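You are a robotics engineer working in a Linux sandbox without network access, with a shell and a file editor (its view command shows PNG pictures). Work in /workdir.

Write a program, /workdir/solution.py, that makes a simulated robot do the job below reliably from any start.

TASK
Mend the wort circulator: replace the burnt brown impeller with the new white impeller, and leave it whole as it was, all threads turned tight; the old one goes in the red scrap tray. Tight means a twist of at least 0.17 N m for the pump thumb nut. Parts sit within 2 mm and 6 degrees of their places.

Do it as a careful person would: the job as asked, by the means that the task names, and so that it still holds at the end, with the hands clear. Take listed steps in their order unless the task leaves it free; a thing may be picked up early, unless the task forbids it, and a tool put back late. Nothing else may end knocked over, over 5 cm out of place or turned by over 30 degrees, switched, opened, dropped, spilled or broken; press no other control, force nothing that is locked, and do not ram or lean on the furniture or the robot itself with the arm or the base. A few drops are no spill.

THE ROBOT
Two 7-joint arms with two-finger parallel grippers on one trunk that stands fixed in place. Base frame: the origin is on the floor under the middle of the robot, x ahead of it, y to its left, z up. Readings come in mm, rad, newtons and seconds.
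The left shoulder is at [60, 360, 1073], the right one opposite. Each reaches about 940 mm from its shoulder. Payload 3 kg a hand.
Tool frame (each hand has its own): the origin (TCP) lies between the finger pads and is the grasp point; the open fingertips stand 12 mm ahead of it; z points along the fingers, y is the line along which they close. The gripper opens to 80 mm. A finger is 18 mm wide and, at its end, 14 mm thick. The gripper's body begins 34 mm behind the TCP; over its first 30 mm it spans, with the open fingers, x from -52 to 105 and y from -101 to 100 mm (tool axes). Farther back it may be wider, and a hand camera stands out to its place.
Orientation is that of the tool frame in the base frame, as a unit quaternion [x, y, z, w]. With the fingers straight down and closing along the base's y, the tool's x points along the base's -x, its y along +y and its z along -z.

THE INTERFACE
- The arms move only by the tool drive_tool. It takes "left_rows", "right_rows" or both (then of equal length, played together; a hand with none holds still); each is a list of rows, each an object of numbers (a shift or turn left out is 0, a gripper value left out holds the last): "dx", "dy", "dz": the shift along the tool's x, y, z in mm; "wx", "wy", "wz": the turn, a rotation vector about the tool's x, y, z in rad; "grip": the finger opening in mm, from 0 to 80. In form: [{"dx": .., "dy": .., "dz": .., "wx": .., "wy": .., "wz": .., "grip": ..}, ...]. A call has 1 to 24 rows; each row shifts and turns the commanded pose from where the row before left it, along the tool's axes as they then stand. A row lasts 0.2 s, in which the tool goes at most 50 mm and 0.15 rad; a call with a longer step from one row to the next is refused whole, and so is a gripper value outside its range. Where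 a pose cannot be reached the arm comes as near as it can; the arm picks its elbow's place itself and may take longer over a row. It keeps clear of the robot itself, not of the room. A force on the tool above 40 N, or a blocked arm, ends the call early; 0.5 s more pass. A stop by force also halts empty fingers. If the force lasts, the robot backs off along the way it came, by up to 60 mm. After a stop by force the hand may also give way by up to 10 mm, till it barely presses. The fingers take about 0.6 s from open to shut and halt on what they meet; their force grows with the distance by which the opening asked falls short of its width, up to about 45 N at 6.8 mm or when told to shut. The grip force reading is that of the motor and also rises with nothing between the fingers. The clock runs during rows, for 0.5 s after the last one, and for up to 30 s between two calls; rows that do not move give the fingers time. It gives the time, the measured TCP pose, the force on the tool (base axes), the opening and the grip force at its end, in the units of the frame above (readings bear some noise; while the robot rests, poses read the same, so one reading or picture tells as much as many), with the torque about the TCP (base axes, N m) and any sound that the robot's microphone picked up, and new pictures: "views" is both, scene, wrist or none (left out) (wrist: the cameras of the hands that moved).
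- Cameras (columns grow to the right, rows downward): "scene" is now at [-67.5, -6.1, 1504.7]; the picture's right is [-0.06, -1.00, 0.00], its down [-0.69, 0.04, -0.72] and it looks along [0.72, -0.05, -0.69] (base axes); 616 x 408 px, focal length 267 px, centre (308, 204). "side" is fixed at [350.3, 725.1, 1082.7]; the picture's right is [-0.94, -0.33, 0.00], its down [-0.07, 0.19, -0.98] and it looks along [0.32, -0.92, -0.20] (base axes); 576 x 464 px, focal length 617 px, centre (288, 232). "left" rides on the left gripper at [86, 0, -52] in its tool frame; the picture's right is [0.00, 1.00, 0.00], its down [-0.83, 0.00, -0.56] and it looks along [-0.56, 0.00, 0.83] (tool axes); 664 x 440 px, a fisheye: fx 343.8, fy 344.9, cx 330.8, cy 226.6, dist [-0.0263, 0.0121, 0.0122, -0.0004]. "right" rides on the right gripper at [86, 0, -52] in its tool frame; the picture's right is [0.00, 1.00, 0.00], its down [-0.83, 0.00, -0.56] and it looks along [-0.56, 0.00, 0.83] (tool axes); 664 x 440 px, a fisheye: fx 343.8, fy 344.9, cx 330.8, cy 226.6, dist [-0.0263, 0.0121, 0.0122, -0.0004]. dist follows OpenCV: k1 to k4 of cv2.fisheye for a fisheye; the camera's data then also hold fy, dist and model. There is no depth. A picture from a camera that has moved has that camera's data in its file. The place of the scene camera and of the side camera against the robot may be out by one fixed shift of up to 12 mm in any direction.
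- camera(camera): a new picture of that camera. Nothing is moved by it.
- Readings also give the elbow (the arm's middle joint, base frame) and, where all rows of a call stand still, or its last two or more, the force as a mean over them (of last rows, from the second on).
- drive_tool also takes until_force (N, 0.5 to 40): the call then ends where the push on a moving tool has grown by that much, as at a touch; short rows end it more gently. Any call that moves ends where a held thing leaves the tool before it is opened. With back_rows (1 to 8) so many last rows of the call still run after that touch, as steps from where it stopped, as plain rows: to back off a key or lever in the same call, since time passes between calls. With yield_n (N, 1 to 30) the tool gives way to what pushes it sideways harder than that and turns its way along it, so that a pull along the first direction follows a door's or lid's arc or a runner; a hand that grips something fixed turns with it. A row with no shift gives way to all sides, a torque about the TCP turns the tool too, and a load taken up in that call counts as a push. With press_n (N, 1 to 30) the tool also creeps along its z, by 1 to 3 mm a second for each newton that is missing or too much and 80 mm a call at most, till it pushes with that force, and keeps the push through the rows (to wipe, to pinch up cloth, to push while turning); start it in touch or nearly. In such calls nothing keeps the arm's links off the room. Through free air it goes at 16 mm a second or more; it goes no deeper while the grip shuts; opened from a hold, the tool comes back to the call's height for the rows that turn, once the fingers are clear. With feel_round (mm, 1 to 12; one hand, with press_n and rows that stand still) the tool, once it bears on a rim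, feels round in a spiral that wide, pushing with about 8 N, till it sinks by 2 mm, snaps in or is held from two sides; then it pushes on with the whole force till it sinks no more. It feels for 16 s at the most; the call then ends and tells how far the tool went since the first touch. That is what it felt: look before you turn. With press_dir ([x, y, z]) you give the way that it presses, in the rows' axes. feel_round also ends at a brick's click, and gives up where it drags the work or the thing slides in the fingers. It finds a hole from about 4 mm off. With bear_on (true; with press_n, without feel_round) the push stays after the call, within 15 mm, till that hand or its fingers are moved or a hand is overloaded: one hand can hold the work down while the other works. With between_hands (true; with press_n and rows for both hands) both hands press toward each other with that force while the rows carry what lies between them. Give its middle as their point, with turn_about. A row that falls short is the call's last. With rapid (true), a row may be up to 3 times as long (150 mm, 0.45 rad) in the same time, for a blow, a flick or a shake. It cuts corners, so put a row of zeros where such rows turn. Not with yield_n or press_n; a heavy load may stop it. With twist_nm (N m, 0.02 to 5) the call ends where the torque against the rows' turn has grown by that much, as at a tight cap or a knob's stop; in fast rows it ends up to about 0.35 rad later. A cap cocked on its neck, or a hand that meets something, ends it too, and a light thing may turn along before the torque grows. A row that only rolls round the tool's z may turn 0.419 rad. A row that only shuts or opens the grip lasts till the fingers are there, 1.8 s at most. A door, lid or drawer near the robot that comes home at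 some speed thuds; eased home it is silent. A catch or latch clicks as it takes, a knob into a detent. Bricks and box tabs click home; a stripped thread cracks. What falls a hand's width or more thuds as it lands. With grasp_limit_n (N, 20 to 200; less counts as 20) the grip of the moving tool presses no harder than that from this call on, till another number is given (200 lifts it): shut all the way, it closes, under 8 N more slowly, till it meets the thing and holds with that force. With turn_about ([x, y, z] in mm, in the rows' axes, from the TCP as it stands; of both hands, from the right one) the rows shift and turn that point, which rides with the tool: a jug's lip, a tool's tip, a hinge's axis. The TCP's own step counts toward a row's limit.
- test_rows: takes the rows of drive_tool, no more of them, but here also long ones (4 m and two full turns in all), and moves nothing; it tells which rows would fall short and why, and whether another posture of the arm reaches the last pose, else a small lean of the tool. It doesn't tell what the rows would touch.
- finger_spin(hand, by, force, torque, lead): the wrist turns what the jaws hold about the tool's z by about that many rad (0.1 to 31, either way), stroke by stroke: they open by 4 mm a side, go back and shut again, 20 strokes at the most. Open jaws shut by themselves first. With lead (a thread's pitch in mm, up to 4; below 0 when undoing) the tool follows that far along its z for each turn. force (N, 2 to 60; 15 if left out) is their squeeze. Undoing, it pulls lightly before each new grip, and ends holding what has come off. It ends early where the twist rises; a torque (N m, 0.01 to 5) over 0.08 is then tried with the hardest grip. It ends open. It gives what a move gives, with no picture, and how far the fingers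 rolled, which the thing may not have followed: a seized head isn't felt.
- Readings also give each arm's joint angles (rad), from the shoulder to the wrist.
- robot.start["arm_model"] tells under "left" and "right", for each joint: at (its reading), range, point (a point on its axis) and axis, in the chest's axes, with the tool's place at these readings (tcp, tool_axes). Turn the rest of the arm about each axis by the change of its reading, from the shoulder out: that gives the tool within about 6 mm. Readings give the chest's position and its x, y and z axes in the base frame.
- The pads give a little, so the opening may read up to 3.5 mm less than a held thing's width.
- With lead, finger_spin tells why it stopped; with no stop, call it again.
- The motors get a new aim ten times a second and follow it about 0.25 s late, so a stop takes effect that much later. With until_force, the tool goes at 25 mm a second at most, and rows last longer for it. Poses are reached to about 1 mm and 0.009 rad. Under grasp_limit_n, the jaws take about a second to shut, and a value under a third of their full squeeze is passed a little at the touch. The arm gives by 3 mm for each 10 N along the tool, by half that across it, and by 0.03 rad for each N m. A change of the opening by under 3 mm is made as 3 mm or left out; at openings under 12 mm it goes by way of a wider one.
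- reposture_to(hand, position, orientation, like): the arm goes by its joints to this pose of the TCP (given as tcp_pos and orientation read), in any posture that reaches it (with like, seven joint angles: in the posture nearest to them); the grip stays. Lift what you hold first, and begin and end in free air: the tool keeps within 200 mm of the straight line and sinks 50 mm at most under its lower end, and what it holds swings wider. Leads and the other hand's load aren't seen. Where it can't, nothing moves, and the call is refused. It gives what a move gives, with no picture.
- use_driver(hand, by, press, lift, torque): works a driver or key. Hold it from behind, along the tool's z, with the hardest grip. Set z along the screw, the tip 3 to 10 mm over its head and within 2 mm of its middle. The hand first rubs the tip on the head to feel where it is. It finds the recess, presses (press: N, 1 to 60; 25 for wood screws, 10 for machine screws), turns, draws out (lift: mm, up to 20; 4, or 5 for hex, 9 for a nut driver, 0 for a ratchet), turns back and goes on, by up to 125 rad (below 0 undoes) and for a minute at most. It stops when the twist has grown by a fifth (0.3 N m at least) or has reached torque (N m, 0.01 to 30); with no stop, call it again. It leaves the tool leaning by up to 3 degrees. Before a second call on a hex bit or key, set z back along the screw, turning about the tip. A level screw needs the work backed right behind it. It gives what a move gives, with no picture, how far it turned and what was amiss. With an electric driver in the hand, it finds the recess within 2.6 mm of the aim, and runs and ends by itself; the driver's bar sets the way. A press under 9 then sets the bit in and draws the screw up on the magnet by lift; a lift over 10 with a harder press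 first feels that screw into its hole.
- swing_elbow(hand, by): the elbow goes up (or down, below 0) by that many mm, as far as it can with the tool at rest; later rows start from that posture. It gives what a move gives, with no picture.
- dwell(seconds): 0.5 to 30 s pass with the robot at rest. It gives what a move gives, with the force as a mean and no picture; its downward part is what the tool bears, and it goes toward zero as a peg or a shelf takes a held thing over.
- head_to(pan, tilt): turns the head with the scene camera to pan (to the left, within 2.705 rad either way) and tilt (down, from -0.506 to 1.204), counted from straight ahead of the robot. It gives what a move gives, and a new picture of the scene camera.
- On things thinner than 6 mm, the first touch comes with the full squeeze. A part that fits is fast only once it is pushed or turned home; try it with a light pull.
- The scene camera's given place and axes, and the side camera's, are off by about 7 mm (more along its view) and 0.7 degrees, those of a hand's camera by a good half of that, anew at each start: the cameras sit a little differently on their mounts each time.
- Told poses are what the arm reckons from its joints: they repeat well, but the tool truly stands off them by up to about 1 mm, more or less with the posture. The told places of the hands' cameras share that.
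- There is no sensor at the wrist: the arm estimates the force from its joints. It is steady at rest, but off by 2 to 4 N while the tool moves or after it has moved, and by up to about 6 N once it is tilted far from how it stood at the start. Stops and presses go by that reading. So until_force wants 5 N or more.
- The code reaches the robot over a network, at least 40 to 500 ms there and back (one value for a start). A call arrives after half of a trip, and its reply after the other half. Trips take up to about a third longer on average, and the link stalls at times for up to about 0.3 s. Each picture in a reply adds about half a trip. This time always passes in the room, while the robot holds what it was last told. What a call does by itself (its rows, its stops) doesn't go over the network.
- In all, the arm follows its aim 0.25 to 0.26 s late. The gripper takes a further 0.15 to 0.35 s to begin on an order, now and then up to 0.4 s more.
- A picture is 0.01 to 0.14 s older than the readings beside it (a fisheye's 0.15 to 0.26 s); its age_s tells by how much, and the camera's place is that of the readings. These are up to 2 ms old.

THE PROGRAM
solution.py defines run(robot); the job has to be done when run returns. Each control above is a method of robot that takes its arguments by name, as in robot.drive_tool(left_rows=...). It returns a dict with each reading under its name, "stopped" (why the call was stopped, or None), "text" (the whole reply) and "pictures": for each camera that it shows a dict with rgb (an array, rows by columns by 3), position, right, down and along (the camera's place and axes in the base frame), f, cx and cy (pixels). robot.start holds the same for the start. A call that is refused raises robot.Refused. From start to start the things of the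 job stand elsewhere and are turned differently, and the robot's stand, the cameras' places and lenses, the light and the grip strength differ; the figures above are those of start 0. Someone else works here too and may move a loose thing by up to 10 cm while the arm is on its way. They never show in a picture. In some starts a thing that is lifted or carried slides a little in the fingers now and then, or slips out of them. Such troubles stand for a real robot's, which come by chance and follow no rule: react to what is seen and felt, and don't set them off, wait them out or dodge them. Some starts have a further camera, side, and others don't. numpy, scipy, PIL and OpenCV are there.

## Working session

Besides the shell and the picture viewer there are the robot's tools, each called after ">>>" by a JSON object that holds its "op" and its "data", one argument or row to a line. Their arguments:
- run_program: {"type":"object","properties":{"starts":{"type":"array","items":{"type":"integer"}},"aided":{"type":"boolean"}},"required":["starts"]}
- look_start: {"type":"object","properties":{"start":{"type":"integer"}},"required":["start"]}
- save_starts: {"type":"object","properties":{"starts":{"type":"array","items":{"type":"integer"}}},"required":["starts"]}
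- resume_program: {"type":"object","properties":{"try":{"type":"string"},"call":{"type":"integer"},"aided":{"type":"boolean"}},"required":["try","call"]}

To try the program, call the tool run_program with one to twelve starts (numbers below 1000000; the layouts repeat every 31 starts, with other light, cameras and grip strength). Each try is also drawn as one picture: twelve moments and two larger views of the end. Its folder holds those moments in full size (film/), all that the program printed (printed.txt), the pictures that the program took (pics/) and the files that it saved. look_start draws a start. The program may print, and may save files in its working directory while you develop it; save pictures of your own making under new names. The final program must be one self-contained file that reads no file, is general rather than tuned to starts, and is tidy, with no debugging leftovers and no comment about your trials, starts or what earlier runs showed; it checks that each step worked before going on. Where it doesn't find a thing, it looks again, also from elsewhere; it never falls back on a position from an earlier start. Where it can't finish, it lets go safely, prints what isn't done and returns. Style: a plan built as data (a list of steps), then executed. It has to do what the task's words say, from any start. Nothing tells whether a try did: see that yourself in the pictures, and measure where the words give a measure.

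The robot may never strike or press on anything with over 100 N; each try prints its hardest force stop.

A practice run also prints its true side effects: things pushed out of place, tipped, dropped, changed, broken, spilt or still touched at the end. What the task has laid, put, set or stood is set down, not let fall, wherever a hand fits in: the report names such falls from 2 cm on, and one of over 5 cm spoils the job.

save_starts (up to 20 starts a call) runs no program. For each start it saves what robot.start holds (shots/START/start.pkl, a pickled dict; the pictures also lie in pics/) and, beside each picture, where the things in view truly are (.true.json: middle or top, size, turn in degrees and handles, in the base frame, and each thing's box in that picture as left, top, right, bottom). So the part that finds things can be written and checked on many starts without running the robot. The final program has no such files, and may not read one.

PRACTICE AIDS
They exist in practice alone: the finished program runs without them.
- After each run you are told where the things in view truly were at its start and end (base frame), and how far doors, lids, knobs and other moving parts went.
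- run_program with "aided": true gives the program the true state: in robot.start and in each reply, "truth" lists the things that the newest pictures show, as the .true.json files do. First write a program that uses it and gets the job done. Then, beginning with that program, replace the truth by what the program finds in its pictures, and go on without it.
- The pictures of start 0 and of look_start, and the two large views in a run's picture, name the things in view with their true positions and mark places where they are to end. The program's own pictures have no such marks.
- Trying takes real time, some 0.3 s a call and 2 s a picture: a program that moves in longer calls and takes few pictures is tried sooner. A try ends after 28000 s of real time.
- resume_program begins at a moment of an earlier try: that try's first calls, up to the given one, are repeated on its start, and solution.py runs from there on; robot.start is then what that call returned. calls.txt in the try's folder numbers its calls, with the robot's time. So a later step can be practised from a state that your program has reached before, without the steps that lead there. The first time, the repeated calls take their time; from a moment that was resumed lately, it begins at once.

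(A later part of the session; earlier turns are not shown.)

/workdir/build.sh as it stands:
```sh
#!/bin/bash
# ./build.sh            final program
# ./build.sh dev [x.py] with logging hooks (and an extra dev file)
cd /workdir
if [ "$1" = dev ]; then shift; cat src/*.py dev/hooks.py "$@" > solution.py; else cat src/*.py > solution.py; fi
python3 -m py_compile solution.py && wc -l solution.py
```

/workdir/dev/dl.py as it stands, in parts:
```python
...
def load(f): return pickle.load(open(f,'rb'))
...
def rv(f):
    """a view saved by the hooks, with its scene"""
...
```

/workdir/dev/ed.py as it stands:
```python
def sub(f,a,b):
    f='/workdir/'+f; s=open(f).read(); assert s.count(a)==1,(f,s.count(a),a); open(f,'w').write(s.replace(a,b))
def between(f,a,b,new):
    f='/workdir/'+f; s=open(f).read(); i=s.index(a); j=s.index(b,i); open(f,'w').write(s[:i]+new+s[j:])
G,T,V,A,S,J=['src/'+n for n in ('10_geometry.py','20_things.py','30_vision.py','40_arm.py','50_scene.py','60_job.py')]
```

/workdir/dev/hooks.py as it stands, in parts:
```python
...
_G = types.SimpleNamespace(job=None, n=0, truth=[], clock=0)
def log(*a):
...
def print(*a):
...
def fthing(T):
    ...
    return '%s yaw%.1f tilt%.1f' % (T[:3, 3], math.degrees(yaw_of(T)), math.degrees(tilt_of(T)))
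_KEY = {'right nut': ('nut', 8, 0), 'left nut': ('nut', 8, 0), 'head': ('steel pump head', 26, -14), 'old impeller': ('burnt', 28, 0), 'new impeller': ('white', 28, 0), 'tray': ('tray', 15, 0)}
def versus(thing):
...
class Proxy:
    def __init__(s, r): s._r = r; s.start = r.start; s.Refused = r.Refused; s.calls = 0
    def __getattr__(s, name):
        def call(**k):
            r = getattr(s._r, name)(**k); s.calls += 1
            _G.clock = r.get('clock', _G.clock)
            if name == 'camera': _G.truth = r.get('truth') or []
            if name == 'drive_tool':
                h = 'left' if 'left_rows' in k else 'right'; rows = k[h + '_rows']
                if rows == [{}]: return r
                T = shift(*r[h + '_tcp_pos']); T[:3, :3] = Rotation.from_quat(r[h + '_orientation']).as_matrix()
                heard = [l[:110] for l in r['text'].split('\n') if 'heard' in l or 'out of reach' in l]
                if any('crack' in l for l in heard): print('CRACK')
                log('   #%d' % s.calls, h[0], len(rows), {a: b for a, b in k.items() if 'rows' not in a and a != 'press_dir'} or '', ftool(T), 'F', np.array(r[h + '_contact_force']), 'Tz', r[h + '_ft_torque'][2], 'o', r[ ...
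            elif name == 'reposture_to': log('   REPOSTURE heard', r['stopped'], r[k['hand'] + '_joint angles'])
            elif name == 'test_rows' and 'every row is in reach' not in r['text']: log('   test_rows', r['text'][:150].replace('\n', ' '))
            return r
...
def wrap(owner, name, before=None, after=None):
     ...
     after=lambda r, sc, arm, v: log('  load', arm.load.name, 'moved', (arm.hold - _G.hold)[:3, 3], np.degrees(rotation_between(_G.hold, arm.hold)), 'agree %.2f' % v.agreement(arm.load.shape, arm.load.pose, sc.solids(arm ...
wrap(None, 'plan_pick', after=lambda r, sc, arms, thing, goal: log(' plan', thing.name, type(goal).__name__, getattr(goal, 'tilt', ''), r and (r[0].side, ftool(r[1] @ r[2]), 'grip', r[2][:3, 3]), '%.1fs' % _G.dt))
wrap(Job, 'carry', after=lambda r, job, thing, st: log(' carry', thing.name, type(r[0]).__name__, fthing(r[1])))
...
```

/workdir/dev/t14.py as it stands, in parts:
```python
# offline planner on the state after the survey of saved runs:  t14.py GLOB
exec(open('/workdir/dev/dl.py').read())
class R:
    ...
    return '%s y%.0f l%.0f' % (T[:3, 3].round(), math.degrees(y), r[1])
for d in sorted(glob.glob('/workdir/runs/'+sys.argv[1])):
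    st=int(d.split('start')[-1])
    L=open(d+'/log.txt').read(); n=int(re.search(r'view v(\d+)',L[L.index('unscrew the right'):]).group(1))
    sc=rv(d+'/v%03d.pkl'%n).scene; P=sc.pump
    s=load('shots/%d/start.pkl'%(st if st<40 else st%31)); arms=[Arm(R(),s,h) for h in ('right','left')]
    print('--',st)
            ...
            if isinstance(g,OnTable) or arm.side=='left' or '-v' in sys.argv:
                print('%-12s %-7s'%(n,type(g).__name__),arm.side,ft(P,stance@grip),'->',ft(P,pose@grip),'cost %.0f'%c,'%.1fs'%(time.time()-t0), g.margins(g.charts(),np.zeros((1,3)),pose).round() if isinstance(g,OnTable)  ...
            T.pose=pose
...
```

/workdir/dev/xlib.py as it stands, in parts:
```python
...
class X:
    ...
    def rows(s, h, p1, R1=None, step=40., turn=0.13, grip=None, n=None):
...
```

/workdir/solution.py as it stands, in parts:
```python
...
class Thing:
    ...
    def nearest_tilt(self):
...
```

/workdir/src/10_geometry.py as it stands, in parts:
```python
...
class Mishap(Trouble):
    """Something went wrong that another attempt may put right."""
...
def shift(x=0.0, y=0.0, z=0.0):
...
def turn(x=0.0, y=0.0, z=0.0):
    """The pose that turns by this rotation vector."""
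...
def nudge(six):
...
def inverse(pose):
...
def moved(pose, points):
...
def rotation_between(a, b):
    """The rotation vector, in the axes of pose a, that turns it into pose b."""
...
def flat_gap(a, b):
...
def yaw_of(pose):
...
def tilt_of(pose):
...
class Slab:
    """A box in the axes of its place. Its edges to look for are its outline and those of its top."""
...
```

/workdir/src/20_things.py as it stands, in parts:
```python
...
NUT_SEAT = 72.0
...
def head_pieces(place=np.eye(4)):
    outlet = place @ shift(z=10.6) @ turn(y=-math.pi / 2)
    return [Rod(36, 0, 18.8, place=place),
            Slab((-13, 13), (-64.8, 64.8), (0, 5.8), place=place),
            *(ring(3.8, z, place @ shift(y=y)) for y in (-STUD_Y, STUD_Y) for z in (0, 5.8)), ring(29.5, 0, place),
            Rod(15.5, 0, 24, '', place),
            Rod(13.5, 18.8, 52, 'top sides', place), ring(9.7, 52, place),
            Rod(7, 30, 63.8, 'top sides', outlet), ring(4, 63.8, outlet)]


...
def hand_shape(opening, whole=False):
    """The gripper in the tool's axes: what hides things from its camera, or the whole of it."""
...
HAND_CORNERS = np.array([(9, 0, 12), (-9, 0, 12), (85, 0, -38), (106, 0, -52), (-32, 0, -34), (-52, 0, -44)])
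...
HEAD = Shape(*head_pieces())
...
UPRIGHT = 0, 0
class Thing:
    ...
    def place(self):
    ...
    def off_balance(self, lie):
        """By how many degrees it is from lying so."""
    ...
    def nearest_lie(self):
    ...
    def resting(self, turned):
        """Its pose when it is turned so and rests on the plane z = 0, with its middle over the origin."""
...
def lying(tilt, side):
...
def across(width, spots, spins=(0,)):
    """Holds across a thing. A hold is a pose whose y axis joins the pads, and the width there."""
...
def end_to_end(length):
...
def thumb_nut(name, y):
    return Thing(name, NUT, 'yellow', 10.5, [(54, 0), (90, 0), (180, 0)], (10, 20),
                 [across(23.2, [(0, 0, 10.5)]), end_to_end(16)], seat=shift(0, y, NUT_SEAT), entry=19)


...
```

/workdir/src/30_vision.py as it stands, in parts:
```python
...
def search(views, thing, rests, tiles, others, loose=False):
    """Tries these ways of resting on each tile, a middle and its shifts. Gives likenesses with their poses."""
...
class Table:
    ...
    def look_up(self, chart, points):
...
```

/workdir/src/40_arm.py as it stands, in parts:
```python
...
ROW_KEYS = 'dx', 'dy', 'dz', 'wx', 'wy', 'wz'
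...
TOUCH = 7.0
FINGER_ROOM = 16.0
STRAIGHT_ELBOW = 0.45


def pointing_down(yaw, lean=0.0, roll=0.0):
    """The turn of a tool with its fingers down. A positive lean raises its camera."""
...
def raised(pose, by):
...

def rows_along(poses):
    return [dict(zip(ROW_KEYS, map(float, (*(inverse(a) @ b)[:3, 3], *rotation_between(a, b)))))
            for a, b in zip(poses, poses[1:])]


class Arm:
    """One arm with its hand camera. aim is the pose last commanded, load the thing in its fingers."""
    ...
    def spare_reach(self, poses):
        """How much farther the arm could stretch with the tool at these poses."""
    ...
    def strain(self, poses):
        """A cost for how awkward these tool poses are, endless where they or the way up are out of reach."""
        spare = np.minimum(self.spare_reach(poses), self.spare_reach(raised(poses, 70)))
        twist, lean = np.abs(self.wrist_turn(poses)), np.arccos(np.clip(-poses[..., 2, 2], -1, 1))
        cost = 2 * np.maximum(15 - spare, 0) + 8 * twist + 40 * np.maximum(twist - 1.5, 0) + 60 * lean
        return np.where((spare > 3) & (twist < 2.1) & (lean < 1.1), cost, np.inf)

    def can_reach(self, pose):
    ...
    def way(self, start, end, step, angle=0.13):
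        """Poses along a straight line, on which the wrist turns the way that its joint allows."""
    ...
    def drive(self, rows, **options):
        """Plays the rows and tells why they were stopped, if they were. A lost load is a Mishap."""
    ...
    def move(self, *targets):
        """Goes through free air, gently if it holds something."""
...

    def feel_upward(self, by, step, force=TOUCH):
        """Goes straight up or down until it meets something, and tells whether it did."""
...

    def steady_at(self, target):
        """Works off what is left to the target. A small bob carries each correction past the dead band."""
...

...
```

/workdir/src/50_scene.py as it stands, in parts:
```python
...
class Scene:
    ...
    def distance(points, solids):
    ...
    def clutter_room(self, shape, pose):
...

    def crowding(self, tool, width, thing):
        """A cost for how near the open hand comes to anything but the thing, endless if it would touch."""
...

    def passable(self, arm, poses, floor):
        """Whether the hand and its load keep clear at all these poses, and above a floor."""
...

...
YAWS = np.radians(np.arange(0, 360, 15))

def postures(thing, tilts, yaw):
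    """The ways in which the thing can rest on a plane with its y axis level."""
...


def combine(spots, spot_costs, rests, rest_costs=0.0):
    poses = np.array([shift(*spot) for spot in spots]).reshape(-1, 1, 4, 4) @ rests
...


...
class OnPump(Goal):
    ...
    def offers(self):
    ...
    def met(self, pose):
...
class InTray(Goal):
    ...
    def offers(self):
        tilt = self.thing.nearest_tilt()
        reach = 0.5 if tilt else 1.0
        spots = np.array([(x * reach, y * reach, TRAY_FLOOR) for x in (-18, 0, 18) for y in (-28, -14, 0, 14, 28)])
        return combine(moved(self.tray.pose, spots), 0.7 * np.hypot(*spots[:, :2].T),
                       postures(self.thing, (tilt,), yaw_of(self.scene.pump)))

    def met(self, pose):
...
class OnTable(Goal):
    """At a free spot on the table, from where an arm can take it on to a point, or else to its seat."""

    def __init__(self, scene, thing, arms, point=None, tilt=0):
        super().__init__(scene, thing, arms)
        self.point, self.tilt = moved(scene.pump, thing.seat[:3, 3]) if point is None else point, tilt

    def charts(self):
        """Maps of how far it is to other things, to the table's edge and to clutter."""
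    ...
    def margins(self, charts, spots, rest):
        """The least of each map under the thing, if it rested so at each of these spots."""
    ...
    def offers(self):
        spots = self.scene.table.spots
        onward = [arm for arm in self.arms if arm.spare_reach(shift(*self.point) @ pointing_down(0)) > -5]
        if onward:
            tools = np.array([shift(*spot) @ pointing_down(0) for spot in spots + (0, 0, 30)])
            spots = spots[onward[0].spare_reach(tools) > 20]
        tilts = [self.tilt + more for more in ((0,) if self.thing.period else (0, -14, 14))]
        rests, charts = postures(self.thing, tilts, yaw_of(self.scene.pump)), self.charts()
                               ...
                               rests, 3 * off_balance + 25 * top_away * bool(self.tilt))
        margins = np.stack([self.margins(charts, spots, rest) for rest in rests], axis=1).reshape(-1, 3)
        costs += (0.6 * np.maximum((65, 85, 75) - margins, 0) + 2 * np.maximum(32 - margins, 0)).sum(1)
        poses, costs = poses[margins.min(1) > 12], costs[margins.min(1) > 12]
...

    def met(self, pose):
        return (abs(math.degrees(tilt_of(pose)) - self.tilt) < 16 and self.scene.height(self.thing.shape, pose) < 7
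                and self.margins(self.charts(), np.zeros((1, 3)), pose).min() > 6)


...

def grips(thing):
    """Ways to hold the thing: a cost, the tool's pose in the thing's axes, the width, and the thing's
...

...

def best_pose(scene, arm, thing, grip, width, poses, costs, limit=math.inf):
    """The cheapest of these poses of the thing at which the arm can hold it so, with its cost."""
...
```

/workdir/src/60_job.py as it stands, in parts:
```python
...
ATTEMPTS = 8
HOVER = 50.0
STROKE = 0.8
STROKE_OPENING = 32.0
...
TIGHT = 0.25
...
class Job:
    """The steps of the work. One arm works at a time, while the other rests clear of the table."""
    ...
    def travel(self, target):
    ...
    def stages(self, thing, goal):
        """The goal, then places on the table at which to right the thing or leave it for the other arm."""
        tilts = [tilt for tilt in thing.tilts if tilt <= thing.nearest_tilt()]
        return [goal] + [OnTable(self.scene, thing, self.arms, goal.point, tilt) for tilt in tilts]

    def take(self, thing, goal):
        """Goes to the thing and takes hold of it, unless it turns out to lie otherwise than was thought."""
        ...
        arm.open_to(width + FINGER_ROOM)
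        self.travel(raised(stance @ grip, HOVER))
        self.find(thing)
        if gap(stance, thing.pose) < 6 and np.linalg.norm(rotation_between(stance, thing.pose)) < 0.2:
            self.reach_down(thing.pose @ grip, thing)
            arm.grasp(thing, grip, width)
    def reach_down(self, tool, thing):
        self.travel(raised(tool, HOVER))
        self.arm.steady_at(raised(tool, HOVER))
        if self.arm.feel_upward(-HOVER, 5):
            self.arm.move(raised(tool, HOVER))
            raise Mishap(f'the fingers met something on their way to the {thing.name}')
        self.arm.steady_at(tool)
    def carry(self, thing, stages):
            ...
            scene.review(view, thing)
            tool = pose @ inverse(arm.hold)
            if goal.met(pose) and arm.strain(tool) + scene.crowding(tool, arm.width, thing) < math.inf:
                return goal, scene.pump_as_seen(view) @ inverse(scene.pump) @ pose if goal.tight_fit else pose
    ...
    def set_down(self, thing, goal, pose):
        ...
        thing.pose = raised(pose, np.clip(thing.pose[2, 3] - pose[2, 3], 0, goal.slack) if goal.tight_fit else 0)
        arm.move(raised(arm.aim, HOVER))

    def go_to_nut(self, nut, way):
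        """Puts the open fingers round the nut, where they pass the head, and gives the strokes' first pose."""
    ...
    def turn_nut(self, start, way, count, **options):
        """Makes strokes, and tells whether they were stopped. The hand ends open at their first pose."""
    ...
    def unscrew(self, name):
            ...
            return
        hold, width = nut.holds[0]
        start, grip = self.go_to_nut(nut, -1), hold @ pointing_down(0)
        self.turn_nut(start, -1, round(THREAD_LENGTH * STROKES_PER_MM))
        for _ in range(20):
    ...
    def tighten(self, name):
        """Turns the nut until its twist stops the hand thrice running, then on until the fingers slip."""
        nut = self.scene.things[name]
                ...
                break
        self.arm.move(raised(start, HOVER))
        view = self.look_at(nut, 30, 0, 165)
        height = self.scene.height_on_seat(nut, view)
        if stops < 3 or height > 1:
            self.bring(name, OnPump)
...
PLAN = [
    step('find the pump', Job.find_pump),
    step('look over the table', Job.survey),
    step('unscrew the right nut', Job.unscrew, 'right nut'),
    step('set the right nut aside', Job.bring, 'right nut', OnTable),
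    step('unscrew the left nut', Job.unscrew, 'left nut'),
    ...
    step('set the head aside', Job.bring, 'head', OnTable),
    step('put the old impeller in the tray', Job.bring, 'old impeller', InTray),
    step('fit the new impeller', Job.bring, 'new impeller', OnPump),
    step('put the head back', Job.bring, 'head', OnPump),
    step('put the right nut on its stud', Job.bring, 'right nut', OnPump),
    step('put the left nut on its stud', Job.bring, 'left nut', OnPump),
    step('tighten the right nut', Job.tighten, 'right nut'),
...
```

View /workdir/dev/a.png

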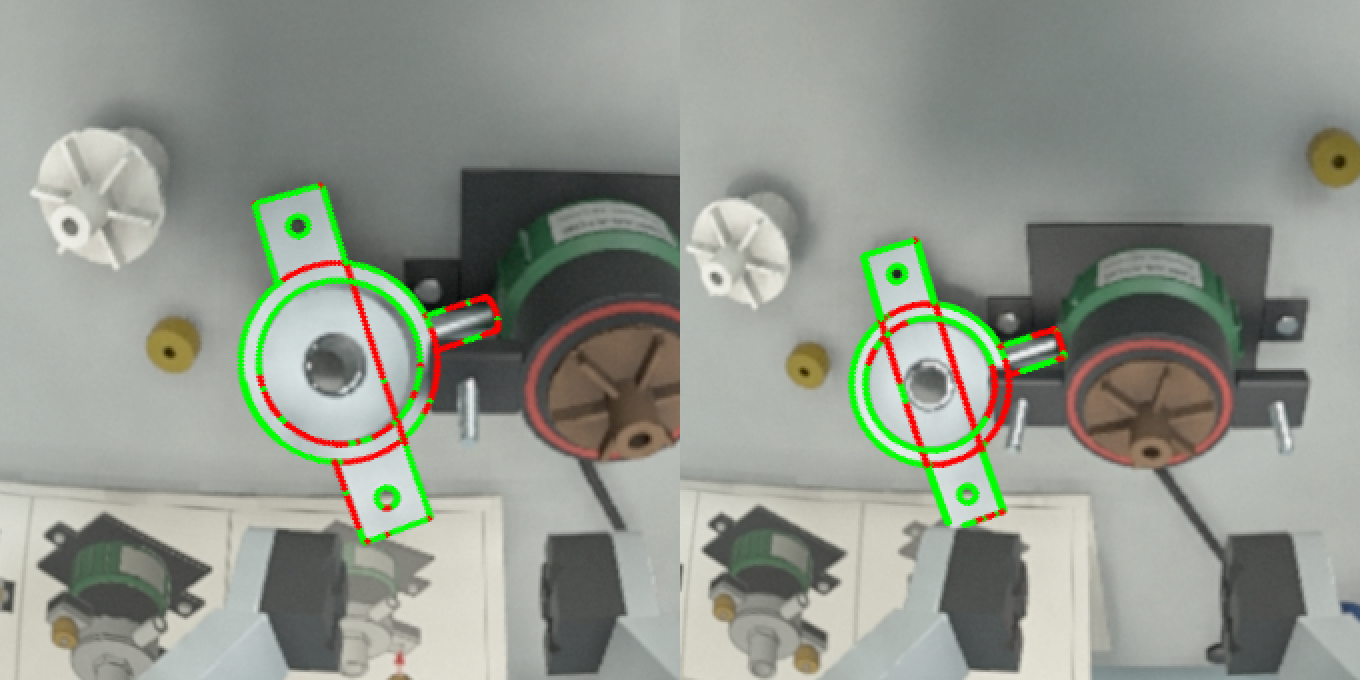

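```bash
cd /workdir; cat > /tmp/p.py <<'EOF'
exec(open('/workdir/dev/ed.py').read())
sub(T,"Slab((-13, 13), (-64.8, 64.8), (0, 5.8), place=place)","Slab((-13, 13), (-64.8, 64.8), (0.4, 5.8), place=place)")
between(S,"    def crowding(self","    def passable(",'''    def crowding(self, thing, pose, grip, width):
        """A cost for how near the hand comes to other things when it holds the thing at this pose.

        It is endless if the open hand would touch anything there, or on its way in or out.
        """
        hand, tool, solids = hand_shape(round(width + FINGER_ROOM), whole=True), pose @ grip, self.solids(thing)
        height = self.height(hand, tool)
        if height < 1.2:
            return math.inf
        room, clutter = self.room(hand, tool, solids), self.clutter_room(hand, tool)
        way_out = [backed(tool, by) for by in (12, 25, HOVER)] + [raised(backed(tool, HOVER), 30)]
        if (room < 2 or clutter < -12
                or any(self.room(hand, at, solids) < 2 for at in way_out + [raised(tool, 15), raised(tool, 35)])
                or any(self.room(hand, at, [(thing.shape, pose)]) < 1 for at in way_out)):
            return math.inf
        return 4 * max(2.5 - height, 0) + 3 * max(12 - room, 0) + 3 * max(15 - clutter, 0)

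''')
between(S,"def postures(","def combine(",'''def postures(thing, lie, sways, yaw):
    """Ways to set the thing on a plane so that it comes to lie so, and how many degrees off balance each is.

    Those of a round thing have its y axis level.
    """
    tilt, side = lie
    sides, axes = ([side], np.eye(3)[:2]) if thing.period else ([0, 180] if tilt % 180 else [0], np.eye(3)[1:2])
    tips = [np.zeros(3)] + [sign * sway * axis for sway in sways for sign in (1, -1) for axis in axes]
    rests = [(thing.resting(turn(*np.radians(tip)) @ lying(tilt, side)), np.linalg.norm(tip))
             for tip in tips for side in sides]
    return (np.array([turn(z=yaw + more) @ rest for rest, _ in rests for more in YAWS]),
            np.repeat([sway for _, sway in rests], len(YAWS)))


''')
sub(S,'''        tilt = self.thing.nearest_tilt()
        reach = 0.5 if tilt else 1.0
''','''        lie = self.thing.nearest_lie()
        reach = 1.0 if lie == UPRIGHT else 0.5
''')
sub(S,"postures(self.thing, (tilt,), yaw_of(self.scene.pump)))","postures(self.thing, lie, (), yaw_of(self.scene.pump))[0])")
sub(S,'''point=None, tilt=0):
        super().__init__(scene, thing, arms)
        self.point, self.tilt = moved(scene.pump, thing.seat[:3, 3]) if point is None else point, tilt
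''','''point=None, lie=UPRIGHT):
        super().__init__(scene, thing, arms)
        self.point, self.lie = moved(scene.pump, thing.seat[:3, 3]) if point is None else point, lie
        self.sways = thing.sways if thing.off_balance(lie) > 20 else ()
''')
between(S,"        tilts = [self.tilt + more","        margins = np.stack(",'''        (rests, sways), charts = postures(self.thing, self.lie, self.sways, yaw_of(self.scene.pump)), self.charts()
        top_away = rests[:, :2, 2] @ self.scene.pump[:2, 0]
        poses, costs = combine(spots, 0.25 * np.linalg.norm((spots - self.point)[:, :2], axis=1),
                               rests, 3 * sways + 25 * top_away * (self.lie != UPRIGHT))
''')
sub(S,'''        return (abs(math.degrees(tilt_of(pose)) - self.tilt) < 16 and self.scene.height(self.thing.shape, pose) < 7
                and self.margins(self.charts(), np.zeros((1, 3)), pose).min() > 6)
''','''        low = self.scene.height(self.thing.shape, pose) < 7
        return low and self.margins(self.charts(), np.zeros((1, 3)), pose).min() > 6
''')
s=open('/workdir/'+S).read(); s=s[:s.index("def grips(thing):")]+'''# Where on the pads a thing may be held, as x and z in the tool's axes, and what that costs.
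PAD_SPOTS = [(x, z, 3 * abs(x) + cost) for x in (0, -5.5, 5.5) for z, cost in ((4.5, 0), (8.5, 15), (0, 15))]
PITCHES = np.radians(np.arange(-180, 180, 6))


@functools.lru_cache(None)
def grips(thing):
    """Ways to hold the thing, the best first: a cost, the tool's pose in the thing's axes, and the width."""
    found = [(40 * rank + 10 * abs(pitch) + cost, hold @ pointing_down(0, pitch) @ shift(-x, 0, -z), width)
             for rank, group in enumerate(thing.holds) for hold, width in group
             for pitch in PITCHES for x, z, cost in PAD_SPOTS]
    return sorted(found, key=lambda grip: grip[0])


def stances(thing):
    """The poses that the thing may be thought to have: a round one may be turned any way about its axis."""
    if thing.period:
        return thing.pose[None]
    level = math.atan2(thing.pose[2, 1], thing.pose[2, 0])
    spins = YAWS if abs(thing.pose[2, 2]) > 0.98 else (level, level + math.pi)
    return np.array([thing.pose @ turn(z=spin) for spin in spins])


def fits_hand(thing, grip, width):
    """Whether nothing but the pads touches the thing, with the fingers shut or open."""
    points = moved(inverse(grip), thing.shape.points)
    hands = (hand_shape(round(width + more), whole=True) for more in (3, FINGER_ROOM))
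    return all(min(hand.distance(points).min(), thing.shape.distance(moved(grip, hand.points)).min()) > 0.4
               for hand in hands)


def tool_costs(scene, arm, tools):
    """How awkward these tool poses are: endless out of reach or in the table, less with the camera to the rear."""
    lowest = (tools[:, 2, :3] @ HAND_CORNERS.T).min(1) + tools[:, 2, 3] - scene.pump[2, 3]
    costs, clear = np.full(len(tools), np.inf), (lowest > 1.2) & (tools[:, 2, 2] < 0)
    costs[clear] = arm.strain(tools[clear]) + 6 * (1 + tools[clear, :2, 0] @ scene.pump[:2, 0])
    return costs


def best_pose(scene, arm, thing, grip, width, poses, costs, limit=math.inf):
    """The cheapest of these poses of the thing at which the arm can hold it so, with its cost."""
    costs = costs + tool_costs(scene, arm, poses @ grip)
    best, refused = None, np.zeros((0, 3, 3))
    for index in np.argsort(costs)[:300]:
        if costs[index] >= limit:
            break
        tool = poses[index] @ grip
        if (np.abs(refused - tool[:3, :3]).max((1, 2)) < 0.1).sum() > 2:
            continue
        cost = costs[index] + scene.crowding(thing, poses[index], grip, width)
        if cost >= limit:
            continue
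        if arm.can_reach(tool):
            limit, best = cost, poses[index]
        else:
            refused = np.append(refused, [tool[:3, :3]], axis=0)
    return (math.inf if best is None else limit), best


def plan_pick(scene, arms, thing, goal):
    """The arm, the thing's pose, the grip and the width that serve best both here and at the goal.

    arms lists each arm with the cost of using it.
    """
    (poses, costs), now = goal.offers(), stances(thing)
    _, sorts = np.unique(poses[:, 2].round(2), axis=0, return_index=True)
    options = []
    for cost, grip, width in grips(thing) if len(poses) else ():
        there = poses[sorts] @ grip
        leans = np.arccos(np.clip(-there[:, 2, 2], -1, 1))[above_table(scene, there)]
        if len(leans) and leans.min() < MOST_LEAN:
            options += [(cost + extra, tool_costs(scene, arm, now @ grip).min(), costs.min() + lean_cost(leans.min()),
                         arm, grip, width) for arm, extra in arms]
    best, limit = None, math.inf
    for cost, least_here, least_there, arm, grip, width in sorted(options, key=lambda option: sum(option[:3])):
        if cost + least_here + least_there >= limit:
            break
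        if not fits_hand(thing, grip, width):
            continue
        here, stance = best_pose(scene, arm, thing, grip, width, now, 0.0, limit - cost - least_there)
        if stance is not None:
            there, pose = best_pose(scene, arm, thing, grip, width, poses, costs, limit - cost - here)
            if pose is not None:
                limit, best = cost + here + there, (arm, stance, grip, width)
    return best
'''
open('/workdir/'+S,'w').write(s)
between(S,"def tool_costs(","def best_pose(",'''def above_table(scene, tools):
    return (tools[:, 2, :3] @ HAND_CORNERS.T).min(1) + tools[:, 2, 3] > scene.pump[2, 3] + 1.2


def tool_costs(scene, arm, tools):
    """How awkward these tool poses are. It is better to have the camera on the robot's side."""
    costs, clear = np.full(len(tools), np.inf), above_table(scene, tools)
    costs[clear] = arm.strain(tools[clear]) + 6 * (1 + tools[clear, :2, 0] @ scene.pump[:2, 0])
    return costs


''')
# ---- arm
sub(A,"FINGER_ROOM = 16.0\n","FINGER_ROOM = 16.0\nHOVER = 50.0\nMOST_LEAN = 1.3\n")
sub(J,"HOVER = 50.0\n","")
sub(A,'''def rows_along(''','''def backed(tool, by):
    return tool @ shift(z=-by)


def lean_cost(lean):
    return 60 * lean + 200 * np.maximum(lean - 0.9, 0)


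def rows_along(''')
sub(A,"40 * np.maximum(twist - 1.5, 0) + 60 * lean","40 * np.maximum(twist - 1.5, 0) + lean_cost(lean)")
sub(A,"(lean < 1.1)","(lean < MOST_LEAN)")
between(A,"    def feel_upward(","    def steady_at(",'''    def feel_toward(self, target, step, force=TOUCH):
        """Goes straight to the target unless it meets something, and tells whether it did."""
        return bool(self.drive(rows_along(self.way(self.aim, target, step)), until_force=force))

    def feel_upward(self, by, step, force=TOUCH):
        return self.feel_toward(raised(self.aim, by), step, force)

''')
# ---- job
between(J,"        tilts = [tilt for tilt in thing.tilts","    def take(",'''        lies = [lie for lie in thing.lies if lie[0] < thing.nearest_lie()[0] - 20] + [thing.nearest_lie()]
        return [goal] + [OnTable(self.scene, thing, self.arms, goal.point, lie) for lie in lies]

''')
sub(J,"self.travel(raised(stance @ grip, HOVER))","self.travel(backed(stance @ grip, HOVER))")
between(J,"        self.travel(raised(tool, HOVER))\n        self.arm.steady_at","            raise Mishap(f'the fingers met",'''        self.travel(backed(tool, HOVER))
        self.arm.steady_at(backed(tool, HOVER))
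        if self.arm.feel_toward(backed(self.arm.aim, -HOVER), 5):
            self.arm.move(backed(tool, HOVER))
''')
s=open('/workdir/'+J).read().replace('reach_down','reach_for'); open('/workdir/'+J,'w').write(s)
sub(J,'''            tool = pose @ inverse(arm.hold)
            if goal.met(pose) and arm.strain(tool) + scene.crowding(tool, arm.width, thing) < math.inf:''',
'''            grip = inverse(arm.hold)
            if goal.met(pose) and arm.strain(pose @ grip) + scene.crowding(thing, pose, grip, arm.width) < math.inf:''')
sub(J,"        arm.move(raised(arm.aim, HOVER))\n","        thing.dropped = thing.off_balance(thing.nearest_lie()) > 5\n        arm.move(backed(arm.aim, HOVER))\n")
sub(J,'''        hold, width = nut.holds[0]
        start, grip = self.go_to_nut(nut, -1), hold @ pointing_down(0)
''','''        start, (_, grip, width) = self.go_to_nut(nut, -1), grips(nut)[0]
''')
between(J,'''        """Turns the nut until its twist stops''',"        self.arm.move(raised(start, HOVER))\n        view",'''        """Turns the nut until its twist stops the hand six times running, with strokes in which the fingers slip."""
        nut = self.scene.things[name]
        start = self.go_to_nut(nut, 1)
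        stops = 0
        for _ in range(60):
            stops = stops + 1 if self.turn_nut(start, 1, 1 if stops else 3, twist_nm=TIGHT) else 0
            if stops in (3, 6):
                self.turn_nut(start, 1, 6)
            if stops == 6:
                break
''')
sub(J,"if stops < 3 or height > 1:","if stops < 6 or height > 1:")
sub('dev/hooks.py',"getattr(goal, 'tilt', '')","getattr(goal, 'lie', '')")
EOF
python3 /tmp/p.py; ./build.sh dev
cat > dev/t16.py <<'EOF'
# offline recovery planner: t16.py RUNGLOB thing lie N
exec(open('/workdir/dev/dl.py').read())
cv2.setNumThreads(1)
class R:
    n=0
    def test_rows(s,**k): R.n+=1; return {'text':'every row is in reach'}
def ft(P,T):
    T=inverse(P)@T; y = math.atan2(-T[0, 1], T[1, 1]); r = np.degrees(rotation_between(pointing_down(y), T))
    return '%s y%.0f l%.0f r%.0f' % (T[:3, 3].round().astype(int), math.degrees(y), r[1], r[0])
rng=np.random.default_rng(1)
name,lie,N=sys.argv[2],eval(sys.argv[3]),int(sys.argv[4])
ds=sorted(glob.glob('/workdir/runs/'+sys.argv[1]))
key={'left nut':'put the left nut on','right nut':'put the right nut on','head':'put the head back','new impeller':'fit the new','old impeller':'put the old'}[name]
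ds=[d for d in ds if key in open(d+'/log.txt').read()]
for it in range(N):
    d=ds[it%len(ds)]; st=int(d.split('start')[-1])
    L=open(d+'/log.txt').read(); n=int(re.search(r'view v(\d+)',L[L.index(key):]).group(1))
    sc=rv(d+'/v%03d.pkl'%n).scene; P=sc.pump
    s=load('shots/%d/start.pkl'%(st if st<40 else st%31)); arms=[Arm(R(),s,h) for h in ('right','left')]
    T=sc.things[name]; a,b=T.place(),P[:3,3] if 'old' not in name else sc.things['tray'].place()
    while True:
        u=rng.random(); xy=(a*u+b*(1-u))[:2]+rng.normal(0,35,2)
        T.pose=shift(*xy,P[2,3])@turn(z=rng.random()*6.3)@T.resting(lying(*lie))
        pts=moved(T.pose,T.shape.points)
        if sc.room(T.shape,T.pose,sc.solids(T))>0 and sc.table.look_up(sc.table.to_edge,pts).min()>0 and sc.table.look_up(sc.table.to_clutter,pts).min()>0: break
    print('--',st,moved(inverse(P),T.place()).round(),'room %.0f'%sc.room(T.shape,T.pose,sc.solids(T)))
    goal=(InTray if 'old' in name else OnPump)(sc,T,arms); job=types.SimpleNamespace(scene=sc,arms=arms)
    for k in range(6):
        t0=time.time(); R.n=0
        for g in Job.stages(job,T,goal):
            p=plan_pick(sc,[(arms[0],0),(arms[1],90)],T,g)
            if p: break
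        if not p: print('   NO PLAN %.0fs'%(time.time()-t0)); break
        arm,stance,grip,w=p
        c,pose=best_pose(sc,arm,T,grip,w,*g.offers()); T.pose=pose; lie2=getattr(g,'lie',T.nearest_lie())
        if g is not goal or arm.side=='left' or '-v' in sys.argv: print('  ',type(g).__name__,lie2,'sway %.0f'%T.off_balance(lie2),arm.side[0],'w',w,ft(P,stance@grip),'->',ft(P,pose@grip),'cost %.0f'%c,'%.0fs'%(time.time()-t0),R.n,flush=True)
        if g is goal: break
        ax=np.cross(T.pose[:3,:3]@lying(lie2[0],lie2[1] if T.period else math.degrees(math.atan2(-T.pose[2,1],-T.pose[2,0])))[2,:3],(0,0,1)); n_=np.linalg.norm(ax)
        Rm=turn(*(ax/max(n_,1e-9)*math.asin(min(n_,1))))@T.pose; Rm[:3,3]=0
        T.pose=shift(*T.place()[:2],P[2,3])@T.resting(Rm)
EOF
python3 dev/t14.py '026_start1[0247]' -v
```

```text
1723 solution.py
-- 10Traceback (most recent call last):
  File "/workdir/dev/t14.py", line 18, in <module>
    stages=[goal]+[OnTable(sc,T,arms,goal.point,t) for t in T.tilts if t<=T.nearest_tilt()]
                                                            ^^^^^^^
AttributeError: 'Thing' object has no attribute 'tilts'. Did you mean: 'tint'?
```

```bash
cd /workdir; (timeout 500 python3 dev/t16.py '026_*' 'left nut' '180,0' 10 > /tmp/o1 2>&1 &  timeout 500 python3 dev/t16.py '026_*' 'head' '133,133' 8 > /tmp/o2 2>&1; wait); cat /tmp/o1 /tmp/o2
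```

```text
-- 10 [-8. 92.  6.] room 4
   NO PLAN 3s
-- 12 [-37.  78.   6.] room 12
   NO PLAN 4s
-- 14 [-76. -18.   6.] room 14
   NO PLAN 4s
-- 16 [-34.  84.   6.] room 11
   NO PLAN 3s
Traceback (most recent call last):
  File "/workdir/dev/t16.py", line 17, in <module>
    L=open(d+'/log.txt').read(); n=int(re.search(r'view v(\d+)',L[L.index(key):]).group(1))
                                       ^^^^^^^^^^^^^^^^^^^^^^^^^^^^^^^^^^^^^^^^^^^^^^^^
AttributeError: 'NoneType' object has no attribute 'group'
-- 10 [  25. -171.   42.] room 37
   NO PLAN 12s
-- 12 [  24. -115.   42.] room 9
   OnTable (0, 0) sway 45 r w 26 [   7 -161   75] y47 l-45 r-28 -> [-115  -74   89] y105 l51 r0 cost 305 12s 62
-- 14 [-19. -92.  42.] room 4
   OnTable (0, 0) sway 45 r w 26 [ -57 -123   75] y16 l-45 r-28 -> [  -9 -291   89] y-45 l51 r0 cost 267 15s 62
-- 16 [-93. 118.  42.] room 30
   OnTable (0, 0) sway 45 r w 26 [-97 167  75] y71 l45 r28 -> [-103  109   89] y45 l-51 r-0 cost 271 13s 60
Traceback (most recent call last):
  File "/workdir/dev/t16.py", line 17, in <module>
    L=open(d+'/log.txt').read(); n=int(re.search(r'view v(\d+)',L[L.index(key):]).group(1))
                                       ^^^^^^^^^^^^^^^^^^^^^^^^^^^^^^^^^^^^^^^^^^^^^^^^
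AttributeError: 'NoneType' object has no attribute 'group'
```

```bash
cd /workdir; cat > /tmp/p.py <<'EOF'
exec(open('/workdir/dev/ed.py').read())
sub(T,"[across(23.2, [(0, 0, 10.5)]), end_to_end(16)], seat=shift(0, y, NUT_SEAT), entry=19)","[across(23.2, [(0, 0, 10.5)]), across(23.2, [(0, 0, 7.5)]) + end_to_end(16)],\n                 seat=shift(0, y, NUT_SEAT), entry=19)")
sub('dev/t14.py',"stages=[goal]+[OnTable(sc,T,arms,goal.point,t) for t in T.tilts if t<=T.nearest_tilt()]","stages=Job.stages(types.SimpleNamespace(scene=sc,arms=arms),T,goal)")
sub('dev/t16.py',"ds=[d for d in ds if key in open(d+'/log.txt').read()]","ds=[d for d in ds if re.search('===  '+key+'(.|\\n)*view v',open(d+'/log.txt').read())]")
sub('dev/t16.py',"L.index(key)","L.index('===  '+key)")
sub('dev/t16.py',"'room %.0f'%sc.room(T.shape,T.pose,sc.solids(T)))","'room %.0f'%sc.room(T.shape,T.pose,sc.solids(T)),'clutter %.0f'%sc.table.look_up(sc.table.to_clutter,pts).min(),'yaw %.0f'%math.degrees(math.atan2(*(inverse(P)@T.pose)[1::-1,2])))")
EOF
python3 /tmp/p.py; python3 dev/t14.py '026_start1[0247]' -v;  (timeout 400 python3 dev/t16.py '026_*' 'left nut' '180,0' 10 > /tmp/o1 2>&1 &  timeout 400 python3 dev/t16.py '026_*' 'head' '133,133' 12 > /tmp/o2 2>&1; wait); cat /tmp/o1 /tmp/o2
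```

```text
-- 10
right nut    OnTable right [  0. -52.  87.] y90 l0 -> [ -72. -100.   15.] y45 l0 cost 47 3.6s [[ 32.  96. 112.]]
left nut     OnTable right [ 0. 52. 87.] y90 l0 -> [-72. 156.  15.] y-0 l0 cost 36 1.0s [[ 70. 100. 190.]]
head         OnTable right [  0.   0. 108.] y-0 l0 -> [  -8. -356.   42.] y-15 l-0 cost 113 2.5s [[ 77. 108.  37.]]
old impeller InTray  right [-2. -0. 92.] y15 l-24 -> [ 40. 203.  60.] y30 l-24 cost 49 1.0s 
new impeller OnPump  right [ -89. -215.   56.] y0 l-0 -> [ 0.  0. 92.] y15 l0 cost 1 0.2s 
head         OnPump  right [  -8. -356.   42.] y-15 l-0 -> [  0.   0. 108.] y-0 l0 cost 3 1.5s 
right nut    OnPump  right [ -72. -100.   15.] y30 l0 -> [  0. -52.  87.] y90 l-0 cost 39 1.2s 
left nut     OnPump  right [-72. 156.  15.] y-0 l0 -> [ 0. 52. 87.] y90 l-0 cost 30 1.3s 
-- 12
right nut    OnTable right [  0. -52.  87.] y90 l0 -> [ -40. -164.   15.] y15 l-0 cost 30 0.9s [[ 75. 124. 144.]]
left nut     OnTable right [ 0. 52. 87.] y90 l0 -> [-88. 140.  15.] y15 l-0 cost 47 1.1s [[ 54.  76. 183.]]
head         OnTable right [  0.  -0. 108.] y15 l0 -> [  24. -212.   42.] y15 l-0 cost 97 2.1s [[ 28. 136.  52.]]
old impeller InTray  right [-1. -0. 92.] y30 l-12 -> [-118.  245.   60.] y45 l-12 cost 41 0.7s 
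new impeller OnPump  right [ -42. -321.   57.] y-15 l-0 -> [ 0. -0. 92.] y30 l0 cost 1 0.2s 
head         OnPump  right [  24. -212.   42.] y15 l-0 -> [  0.  -0. 108.] y15 l-0 cost 2 2.0s 
right nut    OnPump  right [ -40. -164.   15.] y15 l-0 -> [  0. -52.  87.] y90 l0 cost 30 0.7s 
left nut     OnPump  right [-88. 140.  15.] y75 l-0 -> [ 0. 52. 87.] y90 l0 cost 46 1.8s 
-- 14
right nut    OnTable right [  0. -52.  87.] y90 l0 -> [ -40. -148.   15.] y15 l0 cost 30 1.1s [[ 59. 128. 140.]]
left nut     OnTable right [ 0. 52. 87.] y90 l0 -> [-88. -84.  15.] y15 l0 cost 69 1.5s [[ 30.  80. 162.]]
head         OnTable right [  0.   0. 108.] y30 l0 -> [ -40. -228.   42.] y-15 l0 cost 84 2.1s [[ 31.  84. 100.]]
old impeller InTray  right [ 0.  0. 92.] y15 l0 -> [-63. 169.  61.] y30 l0 cost 2 0.2s 
new impeller OnPump  right [  24. -313.   56.] y-0 l-0 -> [ 0.  0. 92.] y15 l0 cost 1 0.2s 
head         OnPump  right [ -40. -228.   42.] y-15 l0 -> [  0.   0. 108.] y30 l0 cost 2 1.6s 
right nut    OnPump  right [ -40. -148.   15.] y15 l0 -> [  0. -52.  87.] y90 l0 cost 31 0.8s 
left nut     OnPump  right [-88. -84.  15.] y15 l0 -> [ 0. 52. 87.] y90 l0 cost 30 1.0s 
-- 17
right nut    OnTable right [  0. -52.  87.] y90 l0 -> [  24. -180.   15.] y-30 l0 cost 54 3.2s [[ 41. 188.  80.]]
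left nut     OnTable right [ 0. 52. 87.] y90 l0 -> [-88.  76.  15.] y-15 l0 cost 60 1.8s [[ 30.  80. 157.]]
head         OnTable right [  0.  -0. 108.] y30 l0 -> [  -8. -324.   42.] y-0 l0 cost 83 2.6s [[ 63. 108.  80.]]
old impeller InTray  right [-1. -1. 92.] y30 l-18 -> [-45. 191.  60.] y45 l-18 cost 21 0.5s 
new impeller OnPump  right [ -56. -185.   56.] y15 l-0 -> [ 0. -0. 92.] y30 l0 cost 1 0.3s 
head         OnPump  right [  -8. -324.   42.] y-0 l0 -> [  0.  -0. 108.] y30 l0 cost 1 1.6s 
right nut    OnPump  right [  24. -180.   15.] y15 l0 -> [  0. -52.  87.] y90 l0 cost 30 0.9s 
left nut     OnPump  right [-88.  76.  19.] y-15 l0 -> [ 0. 52. 91.] y90 l0 cost 39 4.2s 
-- 10 [-8. 92.  6.] room 4 clutter 102 yaw -17
   OnTable (90, 0) sway 20 r w 23.2 [-8 95 16] y-77 l-24 r-0 -> [ -84 -156   20] y-60 l46 r0 cost 213 7s 15
-- 12 [-37.  78.   6.] room 12 clutter 109 yaw -166
   OnTable (90, 0) sway 20 r w 23.2 [-40  81  16] y-46 l-24 r0 -> [ -64 -168   20] y-30 l46 r0 cost 154 4s 10
   OnPump (0, 0) sway 0 l w 23.2 [ -76 -162   19] y-30 l-30 r0 -> [ 2 59 87] y75 l60 r-0 cost 140 1s 46
-- 14 [-76. -18.   6.] room 14 clutter 138 yaw -6
   OnTable (90, 0) sway 10 l w 23.2 [-78 -19  18] y-156 l48 r-0 -> [ -88 -168   17] y-90 l-32 r-0 cost 141 6s 10
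-- 16 [-34.  84.   6.] room 11 clutter 105 yaw 145
   OnTable (90, 0) sway 10 r w 23.2 [-35  86  18] y115 l48 r-0 -> [-88 144  17] y90 l-32 r0 cost 120 10s 17
-- 18 [-4. 89.  6.] room 0 clutter 138 yaw -135
   NO PLAN 8s
-- 19 [  3. 120.   6.] room 31 clutter 115 yaw 14
   OnTable (90, 0) sway 20 r w 23.2 [  0 122  16] y-31 l-24 r-0 -> [ -79 -166   20] y-15 l46 r0 cost 151 7s 20
-- 20 [-45.  80.   6.] room 14 clutter 122 yaw -128
   OnTable (90, 0) sway 10 r w 23.2 [-46  82  18] y127 l48 r-0 -> [-82 134  17] y30 l-32 r0 cost 123 10s 27
   OnTable (54, 0) sway 20 l w 23.2 [-76 138  19] y-150 l30 r-0 -> [-116  112   19] y45 l46 r-0 cost 188 64s 278
-- 21 [-85. 117.   6.] room 42 clutter 176 yaw -57
   OnTable (90, 0) sway 20 r w 23.2 [-88 116  16] y18 l-24 r0 -> [ -82 -154   20] y-45 l46 r0 cost 164 8s 36
-- 22 [-33.  81.   6.] room 10 clutter 113 yaw 54
   OnTable (90, 0) sway 10 r w 23.2 [-34  83  18] y114 l48 r0 -> [-78 162  17] y60 l-32 r-0 cost 119 6s 17
-- 23 [-27. 139.   6.] room 48 clutter 141 yaw 69
   OnTable (90, 0) sway 20 r w 23.2 [-31 140  16] y-6 l-24 r-0 -> [ -79 -166   20] y-15 l46 r0 cost 154 5s 27
-- 10 [  25. -171.   42.] room 37 clutter 4 yaw -17
   NO PLAN 11s
-- 12 [  24. -115.   42.] room 9 clutter 51 yaw -166
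   OnTable (0, 0) sway 45 r w 26 [   7 -161   75] y47 l-45 r-28 -> [-115  -74   89] y105 l51 r0 cost 305 13s 62
-- 14 [-19. -92.  42.] room 4 clutter 62 yaw 163
   OnTable (0, 0) sway 45 r w 26 [ -57 -123   75] y16 l-45 r-28 -> [  -9 -291   89] y-45 l51 r0 cost 267 14s 62
-- 16 [-93. 118.  42.] room 30 clutter 149 yaw 39
   OnTable (0, 0) sway 45 r w 26 [-97 167  75] y71 l45 r28 -> [-103  109   89] y45 l-51 r-0 cost 271 14s 60
-- 18 [ -89. -303.   42.] room 85 clutter 128 yaw 100
   OnTable (0, 0) sway 45 r w 27 [ -94 -276   23] y99 l49 r-1 -> [  -7 -273   75] y5 l-48 r-28 cost 273 20s 61
-- 19 [ -31. -251.   42.] room 30 clutter 84 yaw -57
   OnTable (0, 0) sway 45 r w 27 [ -16 -274   23] y-58 l49 r-1 -> [  -7 -305   75] y5 l-48 r-28 cost 280 17s 12
-- 20 [  -2. -255.   42.] room 30 clutter 4 yaw 69
   OnTable (0, 0) sway 45 r w 26 [ -30 -214   75] y102 l45 r28 -> [-110  102   89] y30 l-51 r0 cost 270 22s 144
-- 21 [ -49. -191.   42.] room 10 clutter 82 yaw -51
   OnTable (0, 0) sway 45 r w 27 [ -30 -215   19] y-53 l43 r-1 -> [ -20 -275   78] y5 l-53 r-28 cost 301 13s 4
-- 22 [ -22. -322.   42.] room 114 clutter 80 yaw 99
   OnTable (0, 0) sway 30 r w 27 [ -26 -295   22] y98 l55 r-1 -> [ -13 -254   67] y11 l-55 r-19 cost 241 15s 66
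-- 23 [ -15. -270.   42.] room 15 clutter 72 yaw -37
   OnTable (0, 0) sway 45 r w 26 [  24 -254   75] y-5 l27 r29 -> [ -81 -175   86] y15 l-69 r0 cost 413 9s 3
-- 6 [  23. -135.   42.] room 5 clutter 24 yaw -117
   NO PLAN 11s
-- 10 [ -59. -332.   42.] room 162 clutter 4 yaw -121
   OnTable (0, 0) sway 45 r w 27 [ -73 -355   23] y-123 l49 r-1 -> [-100   85   72] y-20 l-48 r28 cost 306 10s 41
```

```bash
cd /workdir; cat > /tmp/p.py <<'EOF'
exec(open('/workdir/dev/ed.py').read())
sub(J,"thing.nearest_lie()[0] - 20]","thing.nearest_lie()[0] - 40]")
between(S,"        spots = self.scene.table.spots\n","        (rests, sways), charts",'''        spots = self.scene.table.spots
        tools = np.array([shift(*spot) @ pointing_down(0) for spot in spots + (0, 0, 30)])
        onward = [arm for arm in self.arms if arm.spare_reach(shift(*self.point) @ pointing_down(0)) > -5]
        spare = np.max([arm.spare_reach(tools) for arm in onward[:1] or self.arms], axis=0)
        spots, spare = spots[spare > 20], spare[spare > 20]
''')
between(S,"        top_away = rests","        margins = np.stack(",'''        spot_costs, rest_costs = 0.25 * np.linalg.norm((spots - self.point)[:, :2], axis=1), 3.0 * sways
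        if self.lie != UPRIGHT:
            # To be righted from there, it should lie well within reach and with its top toward the robot.
            spot_costs += 0.5 * np.maximum(130 - spare, 0)
            rest_costs += 25 * (1 + rests[:, :2, 2] @ self.scene.pump[:2, 0])
        poses, costs = combine(spots, spot_costs, rests, rest_costs)
''')
sub(S,"np.maximum((65, 85, 75) - margins, 0)","np.maximum((65, 110, 75) - margins, 0)")
EOF
python3 /tmp/p.py; cat > dev/drop.py <<'EOF'

# ======== DEV: induced drops ========
_rng = None
_drops = {}
_drive = Arm.drive
DROP_P, DROP_MAX, SEED = 0.6, 1, 0
wrap(Job, 'do', before=lambda job, st: _drops.clear())
def _dropping(arm, rows, **options):
    global _rng
    if _rng is None: _rng = np.random.default_rng(int(abs(arm.readings['left_tcp_pos'][0]) * 10) + SEED)
    thing = arm.load
    if thing and not options and len(rows) >= 10 and _drops.get(thing.name, 0) < DROP_MAX:
        _drops[thing.name] = _drops.get(thing.name, 0) + 1
        if _rng.random() < (0.8 if thing.shape is HEAD else DROP_P):
            k = int(_rng.integers(2, len(rows) - 2))
            if thing.shape is HEAD:
                at, ks = arm.aim, []
                for i, row in enumerate(rows):
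                    at = at @ nudge([row.get(key, 0.0) for key in ROW_KEYS])
                    if 8 < flat_gap(at, _G.job.scene.pump) < 100: ks.append(i + 1)
                k = int(_rng.choice(ks)) if ks else k
            _drive(arm, rows[:k])
            if thing.shape is not HEAD and _rng.random() < 0.7:
                _drive(arm, [{'wy': float(_rng.choice([-1, 1]) * _rng.uniform(0.02, 0.1))}] * 4)
            arm.load = None
            _drive(arm, [{'grip': arm.width + float(_rng.choice([4, 12]))}])
            thing.pose = arm.pose() @ arm.hold; thing.dropped = True
            raise Mishap(f'INDUCED drop of the {thing.name} {fthing(thing.pose)}')
    return _drive(arm, rows, **options)
Arm.drive = _dropping
print = lambda *a: (builtins.print('%.0f' % _G.clock, *[str(x)[:90] for x in a]) if 'INDUCED' not in str(a) else 0, log('PRINT', *a))
EOF
python3 dev/t14.py '026_start1[024678]' | grep -v "^head"; ./build.sh dev dev/drop.py
```

```text
-- 10
right nut    OnTable right [  0. -52.  87.] y90 l0 -> [ -56. -116.   15.] y45 l0 cost 50 3.7s [[ 31. 112.  98.]]
left nut     OnTable right [ 0. 52. 87.] y90 l0 -> [-56. 156.  15.] y-0 l0 cost 41 1.5s [[ 54. 116. 181.]]
-- 12
right nut    OnTable right [  0. -52.  87.] y90 l0 -> [ -40. -164.   15.] y15 l-0 cost 30 0.9s [[ 75. 124. 144.]]
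left nut     OnTable right [ 0. 52. 87.] y90 l0 -> [-72. 124.  15.] y-15 l0 cost 59 1.4s [[ 38.  92. 159.]]
-- 14
right nut    OnTable right [  0. -52.  87.] y90 l0 -> [ -40. -148.   15.] y15 l0 cost 30 1.4s [[ 59. 128. 140.]]
left nut     OnTable right [ 0. 52. 87.] y90 l0 -> [  24. -180.   15.] y0 l0 cost 75 2.3s [[ 45. 192.  80.]]
-- 16
right nut    OnTable right [  0. -52.  87.] y90 l0 -> [  -8. -148.   15.] y45 l0 cost 40 2.3s [[ 59. 164.  77.]]
left nut     OnTable right [-0. 52. 87.] y90 l0 -> [  8. 140.  15.] y45 l0 cost 33 0.7s [[ 51. 184.  98.]]
-- 17
right nut    OnTable right [  0. -52.  87.] y90 l0 -> [  24. -180.   15.] y-30 l0 cost 54 2.7s [[ 41. 188.  80.]]
left nut     OnTable right [ 0. 52. 87.] y90 l0 -> [-88.  76.  15.] y-15 l0 cost 75 2.1s [[ 30.  80. 157.]]
-- 18
right nut    OnTable right [ -0. -52.  87.] y90 l-0 -> [ -56. -132.   15.] y15 l0 cost 41 0.9s [[ 42. 112. 150.]]
left nut     OnTable right [ 0. 52. 87.] y90 l-0 -> [-72.  92.  15.] y-30 l0 cost 62 1.4s [[ 31. 100. 191.]]
1758 solution.py
```

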